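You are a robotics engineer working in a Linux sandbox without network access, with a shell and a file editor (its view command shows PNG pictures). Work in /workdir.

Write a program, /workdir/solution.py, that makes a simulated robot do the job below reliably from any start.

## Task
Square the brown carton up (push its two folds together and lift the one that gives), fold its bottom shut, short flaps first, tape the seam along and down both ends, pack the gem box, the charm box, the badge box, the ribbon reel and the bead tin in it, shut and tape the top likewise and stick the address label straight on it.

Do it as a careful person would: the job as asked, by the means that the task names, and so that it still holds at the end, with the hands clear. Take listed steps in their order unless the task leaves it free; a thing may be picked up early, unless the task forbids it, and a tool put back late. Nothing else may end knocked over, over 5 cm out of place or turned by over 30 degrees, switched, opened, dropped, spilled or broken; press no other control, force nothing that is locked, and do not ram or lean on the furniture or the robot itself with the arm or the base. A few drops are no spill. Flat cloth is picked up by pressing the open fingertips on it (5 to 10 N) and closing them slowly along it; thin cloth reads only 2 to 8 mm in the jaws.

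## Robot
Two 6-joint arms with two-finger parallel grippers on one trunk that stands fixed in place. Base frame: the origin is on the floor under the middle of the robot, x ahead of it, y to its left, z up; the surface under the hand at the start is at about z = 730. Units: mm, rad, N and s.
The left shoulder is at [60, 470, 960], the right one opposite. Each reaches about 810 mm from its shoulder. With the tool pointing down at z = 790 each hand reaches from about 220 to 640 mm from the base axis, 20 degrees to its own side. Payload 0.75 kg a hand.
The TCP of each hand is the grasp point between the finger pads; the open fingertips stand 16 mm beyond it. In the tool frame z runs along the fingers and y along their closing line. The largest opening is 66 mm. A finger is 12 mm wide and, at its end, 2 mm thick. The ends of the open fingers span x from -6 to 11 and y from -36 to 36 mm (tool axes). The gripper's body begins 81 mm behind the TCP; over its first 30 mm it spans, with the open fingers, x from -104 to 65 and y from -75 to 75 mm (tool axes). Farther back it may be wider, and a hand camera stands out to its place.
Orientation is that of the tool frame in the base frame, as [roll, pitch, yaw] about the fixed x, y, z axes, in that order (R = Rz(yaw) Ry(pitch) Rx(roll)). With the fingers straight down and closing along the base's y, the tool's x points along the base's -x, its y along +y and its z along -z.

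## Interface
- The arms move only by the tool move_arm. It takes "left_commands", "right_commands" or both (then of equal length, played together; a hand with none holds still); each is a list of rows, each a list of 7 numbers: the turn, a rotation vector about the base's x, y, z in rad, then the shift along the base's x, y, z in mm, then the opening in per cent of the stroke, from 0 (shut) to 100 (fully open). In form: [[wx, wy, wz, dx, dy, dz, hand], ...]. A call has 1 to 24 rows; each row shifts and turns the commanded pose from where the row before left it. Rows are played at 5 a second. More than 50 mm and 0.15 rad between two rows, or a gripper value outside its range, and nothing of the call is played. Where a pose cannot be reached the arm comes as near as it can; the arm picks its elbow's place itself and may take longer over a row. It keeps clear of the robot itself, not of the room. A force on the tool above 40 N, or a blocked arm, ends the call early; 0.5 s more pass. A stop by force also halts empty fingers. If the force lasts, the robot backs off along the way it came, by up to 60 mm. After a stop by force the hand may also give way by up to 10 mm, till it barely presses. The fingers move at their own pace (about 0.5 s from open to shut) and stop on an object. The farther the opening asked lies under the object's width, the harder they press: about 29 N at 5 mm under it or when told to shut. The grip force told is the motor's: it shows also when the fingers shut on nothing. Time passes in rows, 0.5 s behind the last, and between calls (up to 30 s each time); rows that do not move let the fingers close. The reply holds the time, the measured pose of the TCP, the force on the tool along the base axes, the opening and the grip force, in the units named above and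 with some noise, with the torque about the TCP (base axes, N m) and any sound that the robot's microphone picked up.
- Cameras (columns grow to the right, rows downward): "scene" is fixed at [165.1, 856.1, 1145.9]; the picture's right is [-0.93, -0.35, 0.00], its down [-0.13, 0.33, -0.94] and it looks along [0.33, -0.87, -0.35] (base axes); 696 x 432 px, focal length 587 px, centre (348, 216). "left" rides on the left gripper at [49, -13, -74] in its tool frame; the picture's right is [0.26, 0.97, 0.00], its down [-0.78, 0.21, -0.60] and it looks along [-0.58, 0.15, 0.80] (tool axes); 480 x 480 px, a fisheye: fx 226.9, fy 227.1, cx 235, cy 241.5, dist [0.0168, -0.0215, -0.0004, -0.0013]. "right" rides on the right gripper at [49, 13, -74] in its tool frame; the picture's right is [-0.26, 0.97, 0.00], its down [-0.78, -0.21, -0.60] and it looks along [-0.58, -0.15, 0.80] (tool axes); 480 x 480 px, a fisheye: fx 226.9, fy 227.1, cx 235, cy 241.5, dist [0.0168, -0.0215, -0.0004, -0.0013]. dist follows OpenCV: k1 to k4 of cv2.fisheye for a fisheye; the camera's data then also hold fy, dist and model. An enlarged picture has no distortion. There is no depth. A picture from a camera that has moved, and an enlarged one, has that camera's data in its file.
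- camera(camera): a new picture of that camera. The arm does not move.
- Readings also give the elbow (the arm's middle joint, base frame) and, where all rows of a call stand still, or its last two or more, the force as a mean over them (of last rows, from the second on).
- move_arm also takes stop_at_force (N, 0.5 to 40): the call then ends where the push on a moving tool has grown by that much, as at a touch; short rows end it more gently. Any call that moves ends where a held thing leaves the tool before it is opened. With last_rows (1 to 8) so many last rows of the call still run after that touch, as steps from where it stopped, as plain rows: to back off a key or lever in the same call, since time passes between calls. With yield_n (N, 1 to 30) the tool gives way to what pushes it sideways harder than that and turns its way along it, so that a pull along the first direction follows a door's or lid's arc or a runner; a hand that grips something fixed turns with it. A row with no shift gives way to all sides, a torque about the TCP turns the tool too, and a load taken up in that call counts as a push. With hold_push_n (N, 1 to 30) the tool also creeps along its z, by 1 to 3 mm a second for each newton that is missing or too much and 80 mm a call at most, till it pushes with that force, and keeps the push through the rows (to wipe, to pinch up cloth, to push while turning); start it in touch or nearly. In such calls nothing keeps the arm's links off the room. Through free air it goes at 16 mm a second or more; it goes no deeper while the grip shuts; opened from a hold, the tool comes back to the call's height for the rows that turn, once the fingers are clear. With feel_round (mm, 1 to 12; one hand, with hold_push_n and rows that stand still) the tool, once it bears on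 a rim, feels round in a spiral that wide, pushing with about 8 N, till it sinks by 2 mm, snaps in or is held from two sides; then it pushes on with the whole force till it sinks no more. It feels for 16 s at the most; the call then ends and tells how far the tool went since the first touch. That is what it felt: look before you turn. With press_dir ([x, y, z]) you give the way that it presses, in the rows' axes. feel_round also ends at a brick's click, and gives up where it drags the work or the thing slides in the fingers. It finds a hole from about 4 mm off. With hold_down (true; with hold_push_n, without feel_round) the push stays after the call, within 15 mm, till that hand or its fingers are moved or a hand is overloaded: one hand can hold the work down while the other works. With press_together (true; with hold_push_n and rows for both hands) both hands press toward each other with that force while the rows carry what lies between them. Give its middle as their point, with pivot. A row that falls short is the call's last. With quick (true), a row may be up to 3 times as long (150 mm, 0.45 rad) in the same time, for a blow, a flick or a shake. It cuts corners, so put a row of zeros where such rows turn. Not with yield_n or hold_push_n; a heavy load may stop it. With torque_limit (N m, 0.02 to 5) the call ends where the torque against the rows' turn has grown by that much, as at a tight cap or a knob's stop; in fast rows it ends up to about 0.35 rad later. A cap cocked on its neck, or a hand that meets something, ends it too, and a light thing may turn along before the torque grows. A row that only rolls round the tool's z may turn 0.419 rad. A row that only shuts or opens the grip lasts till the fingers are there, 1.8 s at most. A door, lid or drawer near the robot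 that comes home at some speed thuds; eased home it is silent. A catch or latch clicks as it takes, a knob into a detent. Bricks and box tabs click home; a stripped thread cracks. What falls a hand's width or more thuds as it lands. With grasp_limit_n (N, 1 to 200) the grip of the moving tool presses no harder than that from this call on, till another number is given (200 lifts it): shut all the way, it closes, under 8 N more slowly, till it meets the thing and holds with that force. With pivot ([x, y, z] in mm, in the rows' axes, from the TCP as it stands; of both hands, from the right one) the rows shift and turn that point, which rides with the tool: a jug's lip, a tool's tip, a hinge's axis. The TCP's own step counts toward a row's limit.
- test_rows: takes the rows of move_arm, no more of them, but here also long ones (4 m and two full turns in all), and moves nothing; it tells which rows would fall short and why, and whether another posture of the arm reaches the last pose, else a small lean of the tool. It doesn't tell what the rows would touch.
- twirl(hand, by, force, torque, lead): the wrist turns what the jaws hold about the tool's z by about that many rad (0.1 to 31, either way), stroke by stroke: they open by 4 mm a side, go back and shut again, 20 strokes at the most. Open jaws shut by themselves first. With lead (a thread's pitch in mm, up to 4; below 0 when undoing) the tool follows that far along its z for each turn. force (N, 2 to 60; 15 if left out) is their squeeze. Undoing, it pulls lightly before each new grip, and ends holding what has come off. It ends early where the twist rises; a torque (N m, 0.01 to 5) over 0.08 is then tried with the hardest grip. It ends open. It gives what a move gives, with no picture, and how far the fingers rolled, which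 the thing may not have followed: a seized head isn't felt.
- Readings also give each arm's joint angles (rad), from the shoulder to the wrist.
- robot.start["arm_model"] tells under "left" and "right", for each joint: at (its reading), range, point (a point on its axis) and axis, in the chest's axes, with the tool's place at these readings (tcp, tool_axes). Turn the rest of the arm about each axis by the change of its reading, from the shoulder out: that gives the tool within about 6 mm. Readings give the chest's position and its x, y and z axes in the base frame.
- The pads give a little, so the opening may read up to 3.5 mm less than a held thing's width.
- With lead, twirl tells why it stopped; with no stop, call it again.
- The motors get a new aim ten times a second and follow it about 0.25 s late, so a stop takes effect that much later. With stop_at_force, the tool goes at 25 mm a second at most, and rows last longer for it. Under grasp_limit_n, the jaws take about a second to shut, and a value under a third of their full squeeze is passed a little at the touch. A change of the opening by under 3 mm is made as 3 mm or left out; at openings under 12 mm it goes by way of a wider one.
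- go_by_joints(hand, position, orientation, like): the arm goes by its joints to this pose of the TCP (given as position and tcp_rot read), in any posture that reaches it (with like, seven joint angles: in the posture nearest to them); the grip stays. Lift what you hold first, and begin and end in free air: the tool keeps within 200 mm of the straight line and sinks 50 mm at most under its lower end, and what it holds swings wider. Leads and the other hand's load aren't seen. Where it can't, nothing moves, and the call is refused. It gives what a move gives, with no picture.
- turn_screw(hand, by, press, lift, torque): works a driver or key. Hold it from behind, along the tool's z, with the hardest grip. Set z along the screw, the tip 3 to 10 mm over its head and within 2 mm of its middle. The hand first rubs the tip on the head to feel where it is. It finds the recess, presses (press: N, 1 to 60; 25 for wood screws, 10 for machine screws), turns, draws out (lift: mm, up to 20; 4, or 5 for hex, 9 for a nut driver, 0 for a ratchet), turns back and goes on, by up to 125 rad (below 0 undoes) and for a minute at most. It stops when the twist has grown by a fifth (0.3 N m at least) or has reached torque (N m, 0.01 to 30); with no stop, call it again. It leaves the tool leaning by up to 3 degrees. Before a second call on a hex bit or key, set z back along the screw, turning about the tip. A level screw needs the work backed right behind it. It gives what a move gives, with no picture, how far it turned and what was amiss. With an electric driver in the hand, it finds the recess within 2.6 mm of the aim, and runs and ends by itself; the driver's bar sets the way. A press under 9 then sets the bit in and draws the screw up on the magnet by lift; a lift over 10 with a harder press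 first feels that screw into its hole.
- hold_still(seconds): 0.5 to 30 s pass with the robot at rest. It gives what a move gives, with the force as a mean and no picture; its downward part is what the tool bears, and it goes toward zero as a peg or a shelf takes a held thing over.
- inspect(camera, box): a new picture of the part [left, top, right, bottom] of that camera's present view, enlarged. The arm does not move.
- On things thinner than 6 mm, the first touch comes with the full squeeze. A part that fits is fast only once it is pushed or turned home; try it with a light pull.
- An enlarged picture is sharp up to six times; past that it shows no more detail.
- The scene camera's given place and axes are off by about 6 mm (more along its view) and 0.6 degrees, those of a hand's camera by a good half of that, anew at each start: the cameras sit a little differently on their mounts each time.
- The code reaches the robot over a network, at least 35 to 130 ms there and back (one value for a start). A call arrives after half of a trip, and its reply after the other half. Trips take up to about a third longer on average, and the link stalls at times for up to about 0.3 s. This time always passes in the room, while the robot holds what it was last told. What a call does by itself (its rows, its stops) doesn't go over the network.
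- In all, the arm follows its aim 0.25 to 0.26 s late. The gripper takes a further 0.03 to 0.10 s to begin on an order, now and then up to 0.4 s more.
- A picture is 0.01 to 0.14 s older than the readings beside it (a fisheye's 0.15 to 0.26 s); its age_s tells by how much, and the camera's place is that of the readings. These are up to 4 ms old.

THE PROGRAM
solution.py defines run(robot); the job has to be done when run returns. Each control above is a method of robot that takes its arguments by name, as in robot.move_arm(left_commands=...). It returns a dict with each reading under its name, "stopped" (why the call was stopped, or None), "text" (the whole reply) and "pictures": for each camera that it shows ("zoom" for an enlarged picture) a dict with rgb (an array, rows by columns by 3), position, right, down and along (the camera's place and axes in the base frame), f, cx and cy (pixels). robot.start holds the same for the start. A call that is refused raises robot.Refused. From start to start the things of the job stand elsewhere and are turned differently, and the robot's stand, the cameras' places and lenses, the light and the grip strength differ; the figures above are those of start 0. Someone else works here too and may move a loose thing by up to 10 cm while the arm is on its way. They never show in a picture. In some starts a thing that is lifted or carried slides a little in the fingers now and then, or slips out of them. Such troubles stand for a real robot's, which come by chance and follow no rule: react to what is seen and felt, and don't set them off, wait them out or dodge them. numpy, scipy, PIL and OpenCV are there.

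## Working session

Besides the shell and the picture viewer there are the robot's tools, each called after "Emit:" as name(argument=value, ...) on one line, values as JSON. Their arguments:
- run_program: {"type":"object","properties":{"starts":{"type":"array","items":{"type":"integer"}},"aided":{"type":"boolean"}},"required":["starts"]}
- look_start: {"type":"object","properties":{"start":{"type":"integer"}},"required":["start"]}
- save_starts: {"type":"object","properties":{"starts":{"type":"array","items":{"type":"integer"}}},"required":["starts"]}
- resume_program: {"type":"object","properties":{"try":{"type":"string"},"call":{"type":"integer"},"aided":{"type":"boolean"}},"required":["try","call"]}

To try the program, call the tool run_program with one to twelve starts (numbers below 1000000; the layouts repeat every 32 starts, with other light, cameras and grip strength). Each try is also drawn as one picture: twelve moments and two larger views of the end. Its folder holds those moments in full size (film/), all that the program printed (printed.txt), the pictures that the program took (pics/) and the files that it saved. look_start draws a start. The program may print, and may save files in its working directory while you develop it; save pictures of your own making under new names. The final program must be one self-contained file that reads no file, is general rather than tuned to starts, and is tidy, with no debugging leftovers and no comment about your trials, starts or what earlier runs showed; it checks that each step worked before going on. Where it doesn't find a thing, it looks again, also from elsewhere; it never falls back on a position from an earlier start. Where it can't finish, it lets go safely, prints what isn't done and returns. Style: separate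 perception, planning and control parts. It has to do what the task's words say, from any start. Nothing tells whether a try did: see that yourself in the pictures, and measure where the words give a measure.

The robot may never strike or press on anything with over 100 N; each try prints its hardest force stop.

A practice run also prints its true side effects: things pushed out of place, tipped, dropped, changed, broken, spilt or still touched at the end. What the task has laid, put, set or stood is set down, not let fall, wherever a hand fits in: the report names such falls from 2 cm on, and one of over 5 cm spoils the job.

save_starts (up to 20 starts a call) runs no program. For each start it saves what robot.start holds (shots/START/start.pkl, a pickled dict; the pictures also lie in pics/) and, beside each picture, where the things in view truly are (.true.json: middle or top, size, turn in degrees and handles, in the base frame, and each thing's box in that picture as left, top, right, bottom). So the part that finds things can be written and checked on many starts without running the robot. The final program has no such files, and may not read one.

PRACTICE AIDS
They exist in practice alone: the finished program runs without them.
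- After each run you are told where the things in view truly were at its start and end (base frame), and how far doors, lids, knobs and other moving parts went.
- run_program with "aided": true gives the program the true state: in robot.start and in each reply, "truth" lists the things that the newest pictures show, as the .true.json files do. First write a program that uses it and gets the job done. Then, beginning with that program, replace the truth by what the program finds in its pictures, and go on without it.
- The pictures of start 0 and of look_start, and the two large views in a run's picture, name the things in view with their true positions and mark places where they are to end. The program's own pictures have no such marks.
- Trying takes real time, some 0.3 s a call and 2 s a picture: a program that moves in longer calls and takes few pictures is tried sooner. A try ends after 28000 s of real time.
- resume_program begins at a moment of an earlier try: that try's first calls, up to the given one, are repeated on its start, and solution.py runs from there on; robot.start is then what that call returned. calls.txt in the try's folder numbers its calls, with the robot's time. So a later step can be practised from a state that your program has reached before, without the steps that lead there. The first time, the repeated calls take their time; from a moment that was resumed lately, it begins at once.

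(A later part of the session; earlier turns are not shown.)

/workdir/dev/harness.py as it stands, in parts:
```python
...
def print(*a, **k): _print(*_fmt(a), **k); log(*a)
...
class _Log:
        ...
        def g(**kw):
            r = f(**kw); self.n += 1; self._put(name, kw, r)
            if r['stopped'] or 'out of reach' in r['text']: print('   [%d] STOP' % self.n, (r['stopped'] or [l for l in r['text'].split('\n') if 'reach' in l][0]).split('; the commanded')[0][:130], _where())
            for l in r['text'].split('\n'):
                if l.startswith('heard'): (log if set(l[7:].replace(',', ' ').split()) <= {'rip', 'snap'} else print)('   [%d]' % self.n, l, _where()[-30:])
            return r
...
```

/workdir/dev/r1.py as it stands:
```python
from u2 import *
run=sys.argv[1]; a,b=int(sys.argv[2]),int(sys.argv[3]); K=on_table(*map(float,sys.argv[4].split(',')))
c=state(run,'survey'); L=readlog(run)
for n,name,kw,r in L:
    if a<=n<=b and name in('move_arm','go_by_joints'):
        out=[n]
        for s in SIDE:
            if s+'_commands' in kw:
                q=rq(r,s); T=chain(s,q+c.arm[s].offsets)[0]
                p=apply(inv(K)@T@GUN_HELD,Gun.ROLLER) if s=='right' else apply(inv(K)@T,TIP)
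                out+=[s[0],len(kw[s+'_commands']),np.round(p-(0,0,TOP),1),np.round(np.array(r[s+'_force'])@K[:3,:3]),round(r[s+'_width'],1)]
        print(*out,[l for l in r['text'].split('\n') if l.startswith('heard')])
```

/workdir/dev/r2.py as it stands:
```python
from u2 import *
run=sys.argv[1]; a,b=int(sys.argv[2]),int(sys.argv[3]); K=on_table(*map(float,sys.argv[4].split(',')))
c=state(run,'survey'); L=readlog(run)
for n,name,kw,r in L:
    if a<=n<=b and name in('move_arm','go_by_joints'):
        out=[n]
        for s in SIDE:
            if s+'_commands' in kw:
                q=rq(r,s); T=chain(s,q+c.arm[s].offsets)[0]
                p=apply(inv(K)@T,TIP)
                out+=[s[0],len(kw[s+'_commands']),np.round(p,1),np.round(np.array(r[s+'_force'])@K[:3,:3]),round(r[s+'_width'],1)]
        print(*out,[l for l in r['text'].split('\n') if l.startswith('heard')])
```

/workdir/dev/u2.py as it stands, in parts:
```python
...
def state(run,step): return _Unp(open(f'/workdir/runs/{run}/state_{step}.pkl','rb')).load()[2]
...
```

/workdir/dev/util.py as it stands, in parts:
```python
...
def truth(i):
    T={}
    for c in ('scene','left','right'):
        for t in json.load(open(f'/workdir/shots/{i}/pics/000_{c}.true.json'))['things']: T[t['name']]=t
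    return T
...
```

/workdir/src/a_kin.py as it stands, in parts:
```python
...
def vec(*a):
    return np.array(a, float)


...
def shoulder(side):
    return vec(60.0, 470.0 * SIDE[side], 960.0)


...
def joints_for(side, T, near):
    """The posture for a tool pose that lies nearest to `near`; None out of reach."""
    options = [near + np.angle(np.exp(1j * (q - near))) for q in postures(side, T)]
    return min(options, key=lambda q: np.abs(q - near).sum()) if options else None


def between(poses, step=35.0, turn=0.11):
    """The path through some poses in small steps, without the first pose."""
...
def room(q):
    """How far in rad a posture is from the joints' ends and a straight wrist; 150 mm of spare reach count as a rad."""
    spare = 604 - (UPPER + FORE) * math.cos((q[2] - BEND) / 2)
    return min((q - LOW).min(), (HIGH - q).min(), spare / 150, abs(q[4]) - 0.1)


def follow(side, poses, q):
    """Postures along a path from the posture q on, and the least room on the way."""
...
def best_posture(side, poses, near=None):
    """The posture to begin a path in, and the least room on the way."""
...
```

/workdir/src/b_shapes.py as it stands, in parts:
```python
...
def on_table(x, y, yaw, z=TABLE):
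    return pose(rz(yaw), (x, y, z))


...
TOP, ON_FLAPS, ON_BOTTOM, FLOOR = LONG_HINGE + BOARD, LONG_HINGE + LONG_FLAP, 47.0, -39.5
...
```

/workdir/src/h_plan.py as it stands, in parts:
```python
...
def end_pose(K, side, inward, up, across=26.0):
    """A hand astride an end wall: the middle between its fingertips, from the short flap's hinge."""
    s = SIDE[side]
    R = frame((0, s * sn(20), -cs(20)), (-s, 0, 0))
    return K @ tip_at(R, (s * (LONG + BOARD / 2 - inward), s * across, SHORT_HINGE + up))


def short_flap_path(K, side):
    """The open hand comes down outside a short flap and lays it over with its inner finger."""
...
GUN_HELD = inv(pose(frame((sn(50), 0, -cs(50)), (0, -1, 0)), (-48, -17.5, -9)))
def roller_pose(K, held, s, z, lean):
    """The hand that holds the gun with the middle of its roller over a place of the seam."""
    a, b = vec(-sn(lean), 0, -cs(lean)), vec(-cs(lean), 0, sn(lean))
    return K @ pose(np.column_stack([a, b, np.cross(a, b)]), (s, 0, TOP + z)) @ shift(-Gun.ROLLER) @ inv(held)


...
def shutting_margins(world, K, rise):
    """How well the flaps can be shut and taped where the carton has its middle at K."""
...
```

```bash
cd /workdir/dev; cat lay.py; cat p1.py; python3 - <<'EOF'
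from u2 import *
for i in range(32):
    T=truth(i); g=T.get('red tape gun'); 
    print(i, 'E', round(g['centre'][0]-201) if g else None, 'gun', g and np.round(g['centre'][:2]), g and g['yaw'], 'label', [np.round(t['centre'][:2]) for n,t in T.items() if 'label' in n][:1], 'carton', np.round(T['brown carton']['centre'][:2]), T['brown carton']['yaw'], 'items ymin', min(t['centre'][1] for n,t in T.items() if n.split()[-1] in('box','reel','tin')))
EOF
```

```text
exec(open('/workdir/dev/u2.py').read())
KNOWN=json.load(open('/workdir/dev/known.json')) if os.path.exists('/workdir/dev/known.json') else {}
def layout(i):
    T=truth(i); T.update(KNOWN.get(str(i),{})); w=World(); w.table=730.0
    if 'brown carton' not in T or any(t.name not in T for t in w.items): return None
    c=T['brown carton']; l=T['address label']
    if 'red tape gun' in T: g=T['red tape gun']['centre']
    else: g=(min((449,499,549),key=lambda x:abs(x-39-c['centre'][0]-25)),min(range(-381,-180,50),key=lambda y:abs(y+361-(0.7*c['centre'][1]+0.3*(l['centre'][1]+520)))))
    w.edge=g[0]-201; w.gun.x=vec(*g[:2],2,730)
    w.board=block((-3,300),(g[1]+45,g[1]+525),(-50,400),pose(ry(30),(w.edge+390,0,730)))
    w.carton.x=vec(*c['centre'][:2],c['yaw']+90,730,2,0,0,0,0)
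    w.label.x=vec(*l['centre'][:2],l['yaw']+90,730)
    for t in w.items: t.x=vec(*T[t.name]['centre'][:2],T[t.name]['yaw'],730)
    return w
exec(open("lay.py").read()); np.set_printoptions(legacy="1.25")
np.set_printoptions(precision=0)
d=lambda T:'(%.0f,%.0f,%.0f)'%(*T[:2,3],yaw_of(T))
for i in map(int,sys.argv[1:]):
    w=layout(i)
    if not w: continue
    t0=time.time(); c=w.carton; print(i,'E',w.edge,'gun',w.gun.x[1],'from',d(c.T),end=' ')
    C=squaring_spot(w); print('sq',C is not None and d(C),'%.0fs'%(time.time()-t0))
    if C is not None: c.put(C)
    c.x[4]=87
    K,m=choose(standing_spots(w,ON_FLAPS,430,-60,144),lambda K:shutting_margins(w,K,ON_FLAPS),20); print('   shut',d(K),vec(*shutting_margins(w,K,ON_FLAPS)),'%.0fs'%(time.time()-t0))
    (s,h),m=carrying(w,K,15); print('   carry',s,'%.0f'%m,end=''); c.stand(K,ON_FLAPS,OPEN)
    e,m=choose(turning_ends(K),lambda e:turning_margins(w,K,90,e),20); print('   flip',vec(*e),vec(*turning_margins(w,K,90,e)),'%.0fs'%(time.time()-t0))
    K=turning_over(K,90,*e)[0][-1]@pose(rx(180)); c.stand(K,ON_BOTTOM,SHUT); c.x[3]=730
    K,m=choose(standing_spots(w,ON_BOTTOM,420,0,135),lambda K:packing_margins(w,K),20); print('   pack',d(K),vec(*packing_margins(w,K)),'%.0fs'%(time.time()-t0),end='')
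    (s,h),m=carrying(w,K,10); print('   carry',s,'%.0f'%m); c.stand(K,ON_BOTTOM,SHUT); packed=[]; print('   items',end='')
    for it in w.items:
        way,held,m=picking(w,it); wy,m2=lowering(c,it,held,packed); print(" [%.0f %.0f]"%(margin("left",wy,[ROBOT_BODY]),apply(wy[-1]@held,points_of([it.body(np.eye(4))]))[:,2].min()-berth(K,it)[2,3]),end=""); print(' %.0f/%.0f'%(m,m2),end=''); it.put(berth(K,it)); packed+=it.solids()
    print('  here',vec(*shutting_margins(w,K,ON_BOTTOM)),'%.0fs'%(time.time()-t0))
    K,m=choose(standing_spots(w,ON_BOTTOM,420,-30,144),lambda K:shutting_margins(w,K,ON_BOTTOM),20); c.stand(K,ON_BOTTOM,SHUT); c.x[5:]=90
    print('   top',d(K),vec(*shutting_margins(w,K,ON_BOTTOM)),'label',labelling(w),'%.0fs'%(time.time()-t0))
0 E None gun None None label [array([ 528., -499.])] carton [394.   4.] -70.0 items ymin 206.0
1 E None gun None None label [array([ 515., -440.])] carton [460.  80.] -90.0 items ymin 238.0
2 E None gun None None label [array([ 604., -438.])] carton [437.  45.] -86.0 items ymin 228.0
3 E None gun None None label [array([ 586., -508.])] carton [384.  59.] -96.0 items ymin 140.0
4 E 248 gun [ 449. -231.] 2.0 label [array([ 407., -413.])] carton [427. 111.] -94.0 items ymin 297.0Traceback (most recent call last):
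  File "<stdin>", line 4, in <module>
KeyError: 'brown carton'
```

```bash
cd /workdir/dev; cat > r3.py <<'EOF'
from u2 import *
np.set_printoptions(precision=0, legacy='1.25')
c=state('088_start20','square'); w=c.world
print(w.edge,w.gun.x,w.label.x,[ (t.name,t.x[:2]) for t in w.items])
for x,y,yaw in [(413,-30,150),(440,-30,150),(440,-15,150),(440,0,150),(440,-15,144),(440,-15,138),(440,-15,156),(455,-15,144),(455,0,144),(455,0,150),(440,0,138)]:
    K=on_table(x,y,yaw,w.table+ON_FLAPS)
    p=short_flap_path(K,'right')[::3]+[end_pose(K,'right',15,-30),end_pose(K,'right',15,100)]
    q,l=best_posture('right',p)
    qs,_=follow('right',between(p),q) if q is not None else (None,0)
    print(x,y,yaw,vec(*shutting_margins(w,K,ON_FLAPS)), 'D',round(np.hypot(x-60,y+470)), q is not None and np.degrees(q), [round(150*room(joints_for('right',T,q))) for T in p] if qs else '')
EOF
python3 r3.py
```

```text
349.0 [ 556. -177.    2.  734.] [ 627. -335.  -25.  735.] [('gem box', array([498., 363.])), ('charm box', array([401., 321.])), ('badge box', array([447., 480.])), ('ribbon reel', array([620., 473.])), ('bead tin', array([615., 355.]))]
413 -30 150 [-6. 31. 25. -4. 45.  1. 51. 61. 88.] D 564 [ 32.  49.  23.   9.  91. -26.] [1, 36, 44, 46, 50, 11]
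440 -30 150 [   21.    30.     7.     6.    31. -1350.    47.    68.    81.] D 581 False 
440 -15 150 [   21.    37.     0.    19.    41. -1350.    43.    70.    89.] D 593 False 
440 0 150 [   21.    44. -1350.    25.    52. -1350.    39.    71.    98.] D 604 False 
440 -15 144 [   21.    40. -1350.     9.    40. -1350.    26.    64.    72.] D 593 False 
440 -15 138 [   21.    36. -1350.     1.    37.     3.    12.    61.    54.] D 593 [ 32.  43.  32.   5.  85. -16.] [8, 38, 41, 39, 42, 3]
440 -15 156 [   21.    30. -1350.    21.    41. -1350.    60.    77.    80.] D 593 False 
455 -15 144 [   36.    30. -1350.    16.    31. -1350.    24.    68.    61.] D 603 False 
455 0 144 [   36.    38. -1350.    22.    41. -1350.    20.    71.    69.] D 614 False 
455 0 150 [   36.    31. -1350.    26.    43. -1350.    37.    75.    86.] D 614 False 
440 0 138 [   21.    51. -1350.    11.    47. -1350.     8.    65.    62.] D 604 [ 33.  49.  22.   5.  89. -14.] 
```

```bash
cd /workdir/dev; cat > r3.py <<'EOF'
from u2 import *
np.set_printoptions(precision=0, legacy='1.25')
c=state('088_start20','square'); w=c.world
reach=lambda T:604-np.linalg.norm(T[:3,3]-200*T[:3,2]-shoulder('right'))
P=((-155, 45, 20),(-155,20,30),(-150,-20,5), (-140, -56, 0), (-124, -10, 3),(-124, 0, 0),(-130,22,25),(-100,22,25), (0, 12, 22), (128, 2, 52), (124, -52, 55), (150, 60, 30))
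print(P)
for x,y,yaw in [(413,-60,144),(440,-30,150),(440,-15,150),(440,0,150),(440,-15,144),(440,-15,138),(440,-15,156),(455,-15,144),(455,-15,150),(455,0,150)]:
    K=on_table(x,y,yaw,w.table+ON_FLAPS)
    print(x,y,yaw,vec(*[reach(roller_pose(K,GUN_HELD,*p)) for p in P]), vec(*[reach(end_pose(K,'right',*p)) for p in ((-59,85,0),(-59,49,0),(15,60))]))
EOF
python3 r3.py
```

```text
((-155, 45, 20), (-155, 20, 30), (-150, -20, 5), (-140, -56, 0), (-124, -10, 3), (-124, 0, 0), (-130, 22, 25), (-100, 22, 25), (0, 12, 22), (128, 2, 52), (124, -52, 55), (150, 60, 30))
413 -60 144 [63. 98. 68. 78. 68. 57. 90. 93. 93. 38. 51. 22.] [43. 56. 54.]
440 -30 150 [22. 61. 17. 24. 19.  7. 53. 59. 70. 48. 62. 23.] [-10.   2.   6.]
440 -15 150 [14. 51. 10. 17. 12.  0. 44. 49. 59. 34. 47. 10.] [-18.  -6.  -3.]
440 0 150 [ 5. 42.  3. 10.  4. -7. 35. 40. 47. 19. 33. -3.] [-25. -13. -12.]
440 -15 144 [ 22.  54.  28.  37.  28.  18.  47.  49.  49.  -4.   8. -18.] [ 0. 13.  8.]
440 -15 138 [ 30.  56.  45.  57.  43.  35.  49.  48.  39. -42. -31. -47.] [18. 31. 18.]
440 -15 156 [  4.  47.  -8.  -3.  -5. -18.  39.  48.  66.  72.  88.  38.] [-36. -24. -13.]
455 -15 144 [ 13.  45.  17.  25.  17.   7.  38.  41.  43.  -5.   8. -20.] [-11.   1.  -3.]
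455 -15 150 [  4.  42.  -1.   5.   1. -11.  35.  41.  52.  34.  48.   8.] [-30. -18. -14.]
455 0 150 [ -4.  33.  -8.  -2.  -7. -18.  26.  31.  41.  19.  33.  -4.] [-37. -25. -23.]
```

```bash
cd /workdir/dev; python3 r2.py 088_start20 211 228 418,-40,156,855; python3 r2.py 088_start2 343 353 413,-61,146,853; grep -n "^2[01][0-9]\|^22[0-9]" ../runs/088_start20/calls.txt | cut -c1-100 | head -5
```

```text
211 l 6 [148.9 -67.  135.7] [-8.  7.  1.] 66.0 []
212 r 3 [ 44.5 104.1 166.5] [ 1. -2.  5.] 66.0 []
213 l 1 [150.  -66.6 135.8] [-5.  3. -3.] 45.0 r 1 [ 44.9 104.3 165.8] [ 1. -0.  4.] 66.0 []
214 l 5 [ 78.5 -61.5  49. ] [ 7. -9.  4.] 44.5 r 5 [ 44.8  84.1 102.3] [ 1. 11. -2.] 66.0 []
215 l 4 [ 77.2 -59.6  48.5] [  6. -14.   8.] 45.8 r 4 [42.9 67.4 93.7] [ 2. 23.  2.] 66.0 []
216 l 4 [ 70.2 -75.4  47.2] [  3. -15.   6.] 46.0 r 4 [39.2 54.9 72.5] [ 1. 30.  2.] 66.0 []
217 l 4 [ 64.5 -88.2  47.3] [ -1. -11.   6.] 47.5 r 4 [40.3 47.5 45.4] [ 2. 28.  3.] 66.0 []
218 l 4 [ 63.  -97.2  46.2] [  3. -14.   5.] 47.5 r 4 [39.4 38.4 41.9] [-1. 14. 17.] 66.0 []
219 r 1 [38.8 38.9 41.8] [ 1. 20. 20.] 66.0 []
220 l 3 [ 65.6 -89.5  46.6] [-0. -8.  5.] 63.8 []
221 r 3 [40.6 37.8 41.3] [-0. 16. 18.] 65.8 []
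222 l 7 [104.1 -71.6 142.5] [-1. -6. -6.] 63.0 []
223 r 8 [ 42.4  53.9 144.3] [-0.  4. -6.] 66.0 []
224 l 13 [ 167.  -516.1  312.9] [-8.  0.  4.] 62.5 []
225 r 10 [-191.7  317.1  287.3] [-7. -3.  4.] 66.0 []
226 l 15 [131.2 -26.5 204. ] [ 9. -9. -6.] 66.0 []
343 l 11 [151.2 -65.7 131.9] [ 6. -5. -1.] 66.0 []
344 r 2 [ 44.1 106.4 167.9] [-0. -0.  4.] 65.6 []
345 l 1 [149.6 -66.  132.7] [ 2. -2.  1.] 44.8 r 1 [ 44.1 106.  167.9] [-0. -0.  5.] 65.6 []
346 l 5 [ 80.4 -58.6  44.8] [ 7. -6.  3.] 44.8 r 5 [ 43.5  82.2 103. ] [-1.  9. -3.] 65.6 []
347 l 4 [ 79.1 -55.7  46.4] [  6. -12.   2.] 46.0 r 4 [45.1 61.2 99.5] [-0. 14.  2.] 65.6 []
348 l 4 [ 79.2 -54.1  45.4] [ 6. -8.  2.] 45.6 r 4 [46.  41.1 84.5] [ 1. 14.  3.] 65.2 []
349 l 4 [ 79.  -53.9  45. ] [-0. -2.  2.] 45.6 r 4 [45.9 29.9 64.9] [1. 6. 6.] 65.6 []
350 l 4 [ 79.1 -53.9  45.2] [-0. -2.  2.] 45.2 r 4 [45.9 26.5 51.1] [-1. -2. 13.] 65.6 []
351 r 1 [45.9 26.8 50.6] [-1. -3. 18.] 65.6 []
352 l 5 [ 150.2 -110.4  102.6] [-8.  4. -1.] 44.8 []
353 l 4 [  47.1 -107.1   97.7] [10. -3. -1.] 0.0 []
200:200 351.2 s move_arm
201:201 352.3 s hold_still
202:202 352.3 s camera
203:203 353.9 s move_arm
204:204 355.5 s move_arm
```

```bash
cd /workdir/dev; python3 r2.py 088_start2 155 160 487,56,0,731; echo;  python3 r2.py 088_start2 203 205 492,53,3,731; echo; python3 r2.py 088_start2 286 293 490,59,1,731; echo; python3 r2.py 088_start20 153 160 494,153,4,733; echo; grep ledge ../runs/088_start[03]/log.txt; python3 r2.py 088_start3 155 162 477,10,-7,729
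```

```text
155 l 3 [-113.3  -12.5    1.9] [ 4. -3.  9.] 0.0 []
156 r 6 [ -49.6 -271.8    8.1] [ -9. -15.  12.] 39.2 []
157 r 24 [ -60.2 -110.9  143. ] [-9. -9.  0.] 40.0 []
158 r 10 [-60.3 -23.3 106.1] [-9. -9.  2.] 40.0 []
159 r 24 [ -58.2 -189.1  125.7] [10.  8. -3.] 40.0 []
160 r 22 [-59.1 -23.  106.6] [-9. -9.  4.] 40.0 []

203 l 3 [-116.5  -11.3    3.1] [ 2. -3. 10.] 0.0 []
204 r 6 [ -63.6 -278.8    1.1] [3. 1. 3.] 39.2 []
205 l 3 [-115.   -10.7    5. ] [-0.  1.  3.] 14.4 []

286 l 3 [-116.3  -12.8    3. ] [ 4. -4.  9.] 0.0 []
287 r 6 [ -55.1 -268.6    1.6] [-11. -11.   7.] 39.6 []
288 r 24 [ -58.7 -111.9  147.6] [-8. -9.  6.] 40.0 []
289 r 10 [-59.9 -25.1 104.3] [-10.  -9.   4.] 39.6 []
290 r 24 [ -57.7 -191.2  122.6] [10.  6. -3.] 40.0 []
291 r 22 [-59.  -26.3 102.8] [ -9. -10.   4.] 40.0 []
293 r 23 [ -58.3 -190.5  122.1] [11.  7. -4.] 40.0 []

153 l 3 [-114.1   -7.1    2. ] [1. 1. 9.] 0.0 []
154 r 6 [ -57.4 -269.4    5.4] [-13. -13.   7.] 39.5 []
155 r 24 [ -60.  -111.5  149.4] [-11. -11.   3.] 40.0 []
156 r 10 [-60.2 -25.  109.3] [-15. -17.   2.] 40.0 []
157 r 24 [ -62.9 -191.9  123. ] [ 3.  5. -3.] 40.0 []
158 r 22 [-58.5 -27.1 106.1] [-15. -16.   4.] 40.0 []
160 r 23 [ -62.1 -191.   124.1] [13. 10. -3.] 40.0 []

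../runs/088_start0/log.txt:[127]    ledge -1.78 -2.0 6.84 [-112.1  -12.9    8.6]
../runs/088_start0/log.txt:[134]    ledge -1.78 0.0 -0.43 [-117.2  -10.1    1.3]
../runs/088_start3/log.txt:[142]    ledge 2.04 -2.0 7.02 [-112.8  -14.2   12.6]
../runs/088_start3/log.txt:[148]    ledge 2.04 0.0 6.86 [-112.6  -12.    12.5]
../runs/088_start3/log.txt:[155]    ledge 2.04 2.0 -0.64 [-118.4  -10.6    5. ]
155 l 3 [-117.1  -11.9    4.5] [ 5. -6. 10.] 0.0 []
156 r 6 [ -51.6 -269.3    1.5] [ -6. -13.   5.] 40.0 []
157 r 24 [ -52.6 -109.   149.9] [-5. -8.  6.] 40.0 []
158 r 10 [-59.1 -23.  102. ] [-6. -9.  3.] 39.8 []
159 r 24 [ -56.4 -188.3  124.2] [ 8.  6. -4.] 40.0 []
160 r 22 [-58.8 -23.4 101.7] [-6. -9.  4.] 39.8 []
162 r 23 [ -57.7 -188.9  122.7] [ 7.  7. -2.] 40.0 []
```

```bash
cd /workdir/dev; grep "  tape [0-9]" ../runs/088_start[03]/log.txt ../runs/08[4-7]*/log.txt | cut -c9-; python3 r1.py 088_start0 241 265 422,-68,148,854; python3 r1.py 088_start3 275 299 422,-68,148,851
```

```text
088_start0/log.txt:[285]    tape 26 21 20 19 18 17 17 18 18 18 19 19 19 22 22 22 10 12 12 12 13
088_start0/log.txt:[291]    tape 26 21 20 19 18 17 19 19 19 18 19 19 19 22 22 22 10 14 13 14 13
088_start0/log.txt:[381]    tape 22 21 21 19 17 17 17 18 18 19 19 19 19 22 22 22 22 11 11 11 12
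088_start0/log.txt:[387]    tape 22 21 21 19 17 17 19 19 19 19 19 19 19 22 22 22 22 13 12 13 12
088_start0/log.txt:[772]    tape 35 20 20 19 17 17 17 17 18 18 19 19 19 21 21 13 13
088_start3/log.txt:[319]    tape 21 21 20 19 18 17 17 17 18 18 18 18 19 21 21 21 21 11 12 12 13
088_start3/log.txt:[325]    tape 24 21 20 19 18 18 18 18 18 18 18 18 19 21 21 21 21 14 14 15 14
088_start3/log.txt:[714]    tape 21 21 20 19 17 17 17 17 17 18 18 18 19 19 19 14 14
087_start1/log.txt:[629]    tape 22 99 20 18 17 15 14 99 99 99 99 19 19 10 10 14 14
087_start1/log.txt:[635]    tape 22 99 20 18 17 15 14 99 99 99 99 19 19 10 10 15 14
087_start1/log.txt:[726]    tape 22 21 20 18 17 15 14 99 99 99 99 19 19 21 20 14 14
087_start1/log.txt:[732]    tape 22 21 20 18 17 15 14 99 99 99 99 19 19 21 20 15 14
241 l 1 [61.1 -0.6 -0.4] [ 1. -3. 17.] 49.4 []
242 r 9 [-140.9   -7.7  -44.1] [-0. -1. -0.] 21.8 []
243 r 2 [-136.2   -6.5  -48.2] [ 1. -1. -0.] 21.8 []
244 r 2 [-137.5   -4.9  -48.1] [11. 14. -8.] 21.8 []
245 r 4 [-107.    -8.6  -50.8] [-15. -16.  -3.] 23.0 []
246 r 10 [-104.5   -7.8    2.7] [ 4. 13. -9.] 23.0 ['heard: rip, rip']
247 r 16 [-118.6   10.2   -6.3] [-12. -17.   1.] 22.2 []
248 r 17 [-52.9   3.4   9.5] [ -4. -13.   6.] 21.9 ['heard: rip']
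249 l 1 [61.  -0.2  0.7] [-2.  1.  5.] 49.8 []
250 l 12 [ 150.6 -108.5   63.5] [-9.  6. -1.] 0.0 ['heard: rip']
251 r 24 [22.3  1.7 10.2] [-4.  5.  3.] 21.8 ['heard: rip, rip, rip']
252 r 21 [95.5  2.   8.3] [-6. 10. -1.] 21.9 ['heard: rip, rip, rip, rip']
253 l 8 [   8.2 -141.8  245.3] [ 9. -3. -1.] 0.0 []
254 []
255 l 10 [ -6.2 -74.3  42.6] [14. -3. -0.] 0.0 []
256 l 3 [ -8.  -54.    9.8] [-3. -0.  4.] 0.0 []
257 l 4 [ -6.9 -53.6   0.6] [-2. -2. 23.] 0.0 []
258 r 24 [132.1  -1.   -6.9] [-4.  4. -2.] 21.8 []
259 r 5 [131.7  -0.7 -14.8] [-4.  3. -1.] 21.8 []
260 r 3 [ 99.6  -1.9 -10.8] [ 15. -15.  -5.] 24.2 ['heard: rip']
261 r 8 [104.9 -12.3 -23.7] [ 8. -3.  9.] 23.2 ['heard: snap']
262 r 14 [102.6 -12.4 -24.3] [ 7. -3.  8.] 23.2 []
263 r 3 [131.1  -4.7 -48.1] [ 6. -8. -8.] 21.9 []
264 r 17 [152.6  -5.6  70.3] [ 3. -2. -9.] 21.9 []
265 l 1 [ -8.6 -51.1   1.9] [ 8. -1.  6.] 0.0 []
275 r 9 [-139.8    9.9  -48.8] [-0. -2.  1.] 21.8 []
276 r 2 [-137.2   12.8  -60. ] [-11. -18.  -2.] 21.8 []
277 r 2 [-138.6   14.1  -53.5] [-4. -5. -8.] 21.8 []
278 r 2 [-141.4   11.8  -53.3] [-5. -9. -4.] 21.8 []
279 r 4 [-109.8    8.3  -51.2] [-15. -16.  -1.] 22.7 ['heard: rip']
280 r 10 [-103.2    6.8    0.6] [ 1. 11. -9.] 23.0 ['heard: rip, rip']
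281 r 15 [-118.5   24.9   -2.6] [ -7. -14.  -0.] 22.1 []
282 r 17 [-56.   19.6   7.6] [ -5. -14.   5.] 22.1 ['heard: rip']
283 l 1 [63.1 -0.5  3.4] [ 7. -5.  6.] 50.4 []
284 l 12 [ 149.6 -111.    62.5] [-8.  7. -0.] 0.0 []
285 r 24 [23.8 19.8  6. ] [-3. 10. -2.] 22.1 ['heard: rip, rip, rip, rip']
286 r 20 [94.  16.9  5.5] [-5. 10. -2.] 22.1 ['heard: rip, rip, rip']
287 l 8 [   8.8 -141.4  243.4] [ 8. -2.  1.] 0.0 []
288 []
289 l 9 [ -8.3 -74.9  45.5] [14. -2. -1.] 0.0 []
290 l 3 [ -7.2 -52.8  12. ] [-0. -1.  3.] 0.0 []
291 l 4 [ -5.8 -52.6   2.7] [-1. -0. 22.] 0.0 []
292 r 24 [126.   15.5  -8.3] [-5.  6. -3.] 21.8 ['heard: rip']
293 r 5 [125.7  14.6 -15.2] [-4.  4. -2.] 21.8 []
294 r 3 [111.2  13.2 -12.7] [ 17. -15.  -5.] 23.5 ['heard: rip']
295 r 8 [110.9  13.8 -46.1] [9. 1. 1.] 23.5 ['heard: rip']
296 r 14 [108.2  14.1 -47.3] [8. 1. 1.] 24.1 ['heard: rip, snap']
297 r 3 [125.1  13.  -50.4] [ 5. -9. -9.] 24.1 []
298 r 17 [145.1  10.7  69.1] [ 1. -3. -9.] 23.8 []
299 l 1 [ -8.3 -52.8   3.3] [ 4. -1.  7.] 0.0 []
```

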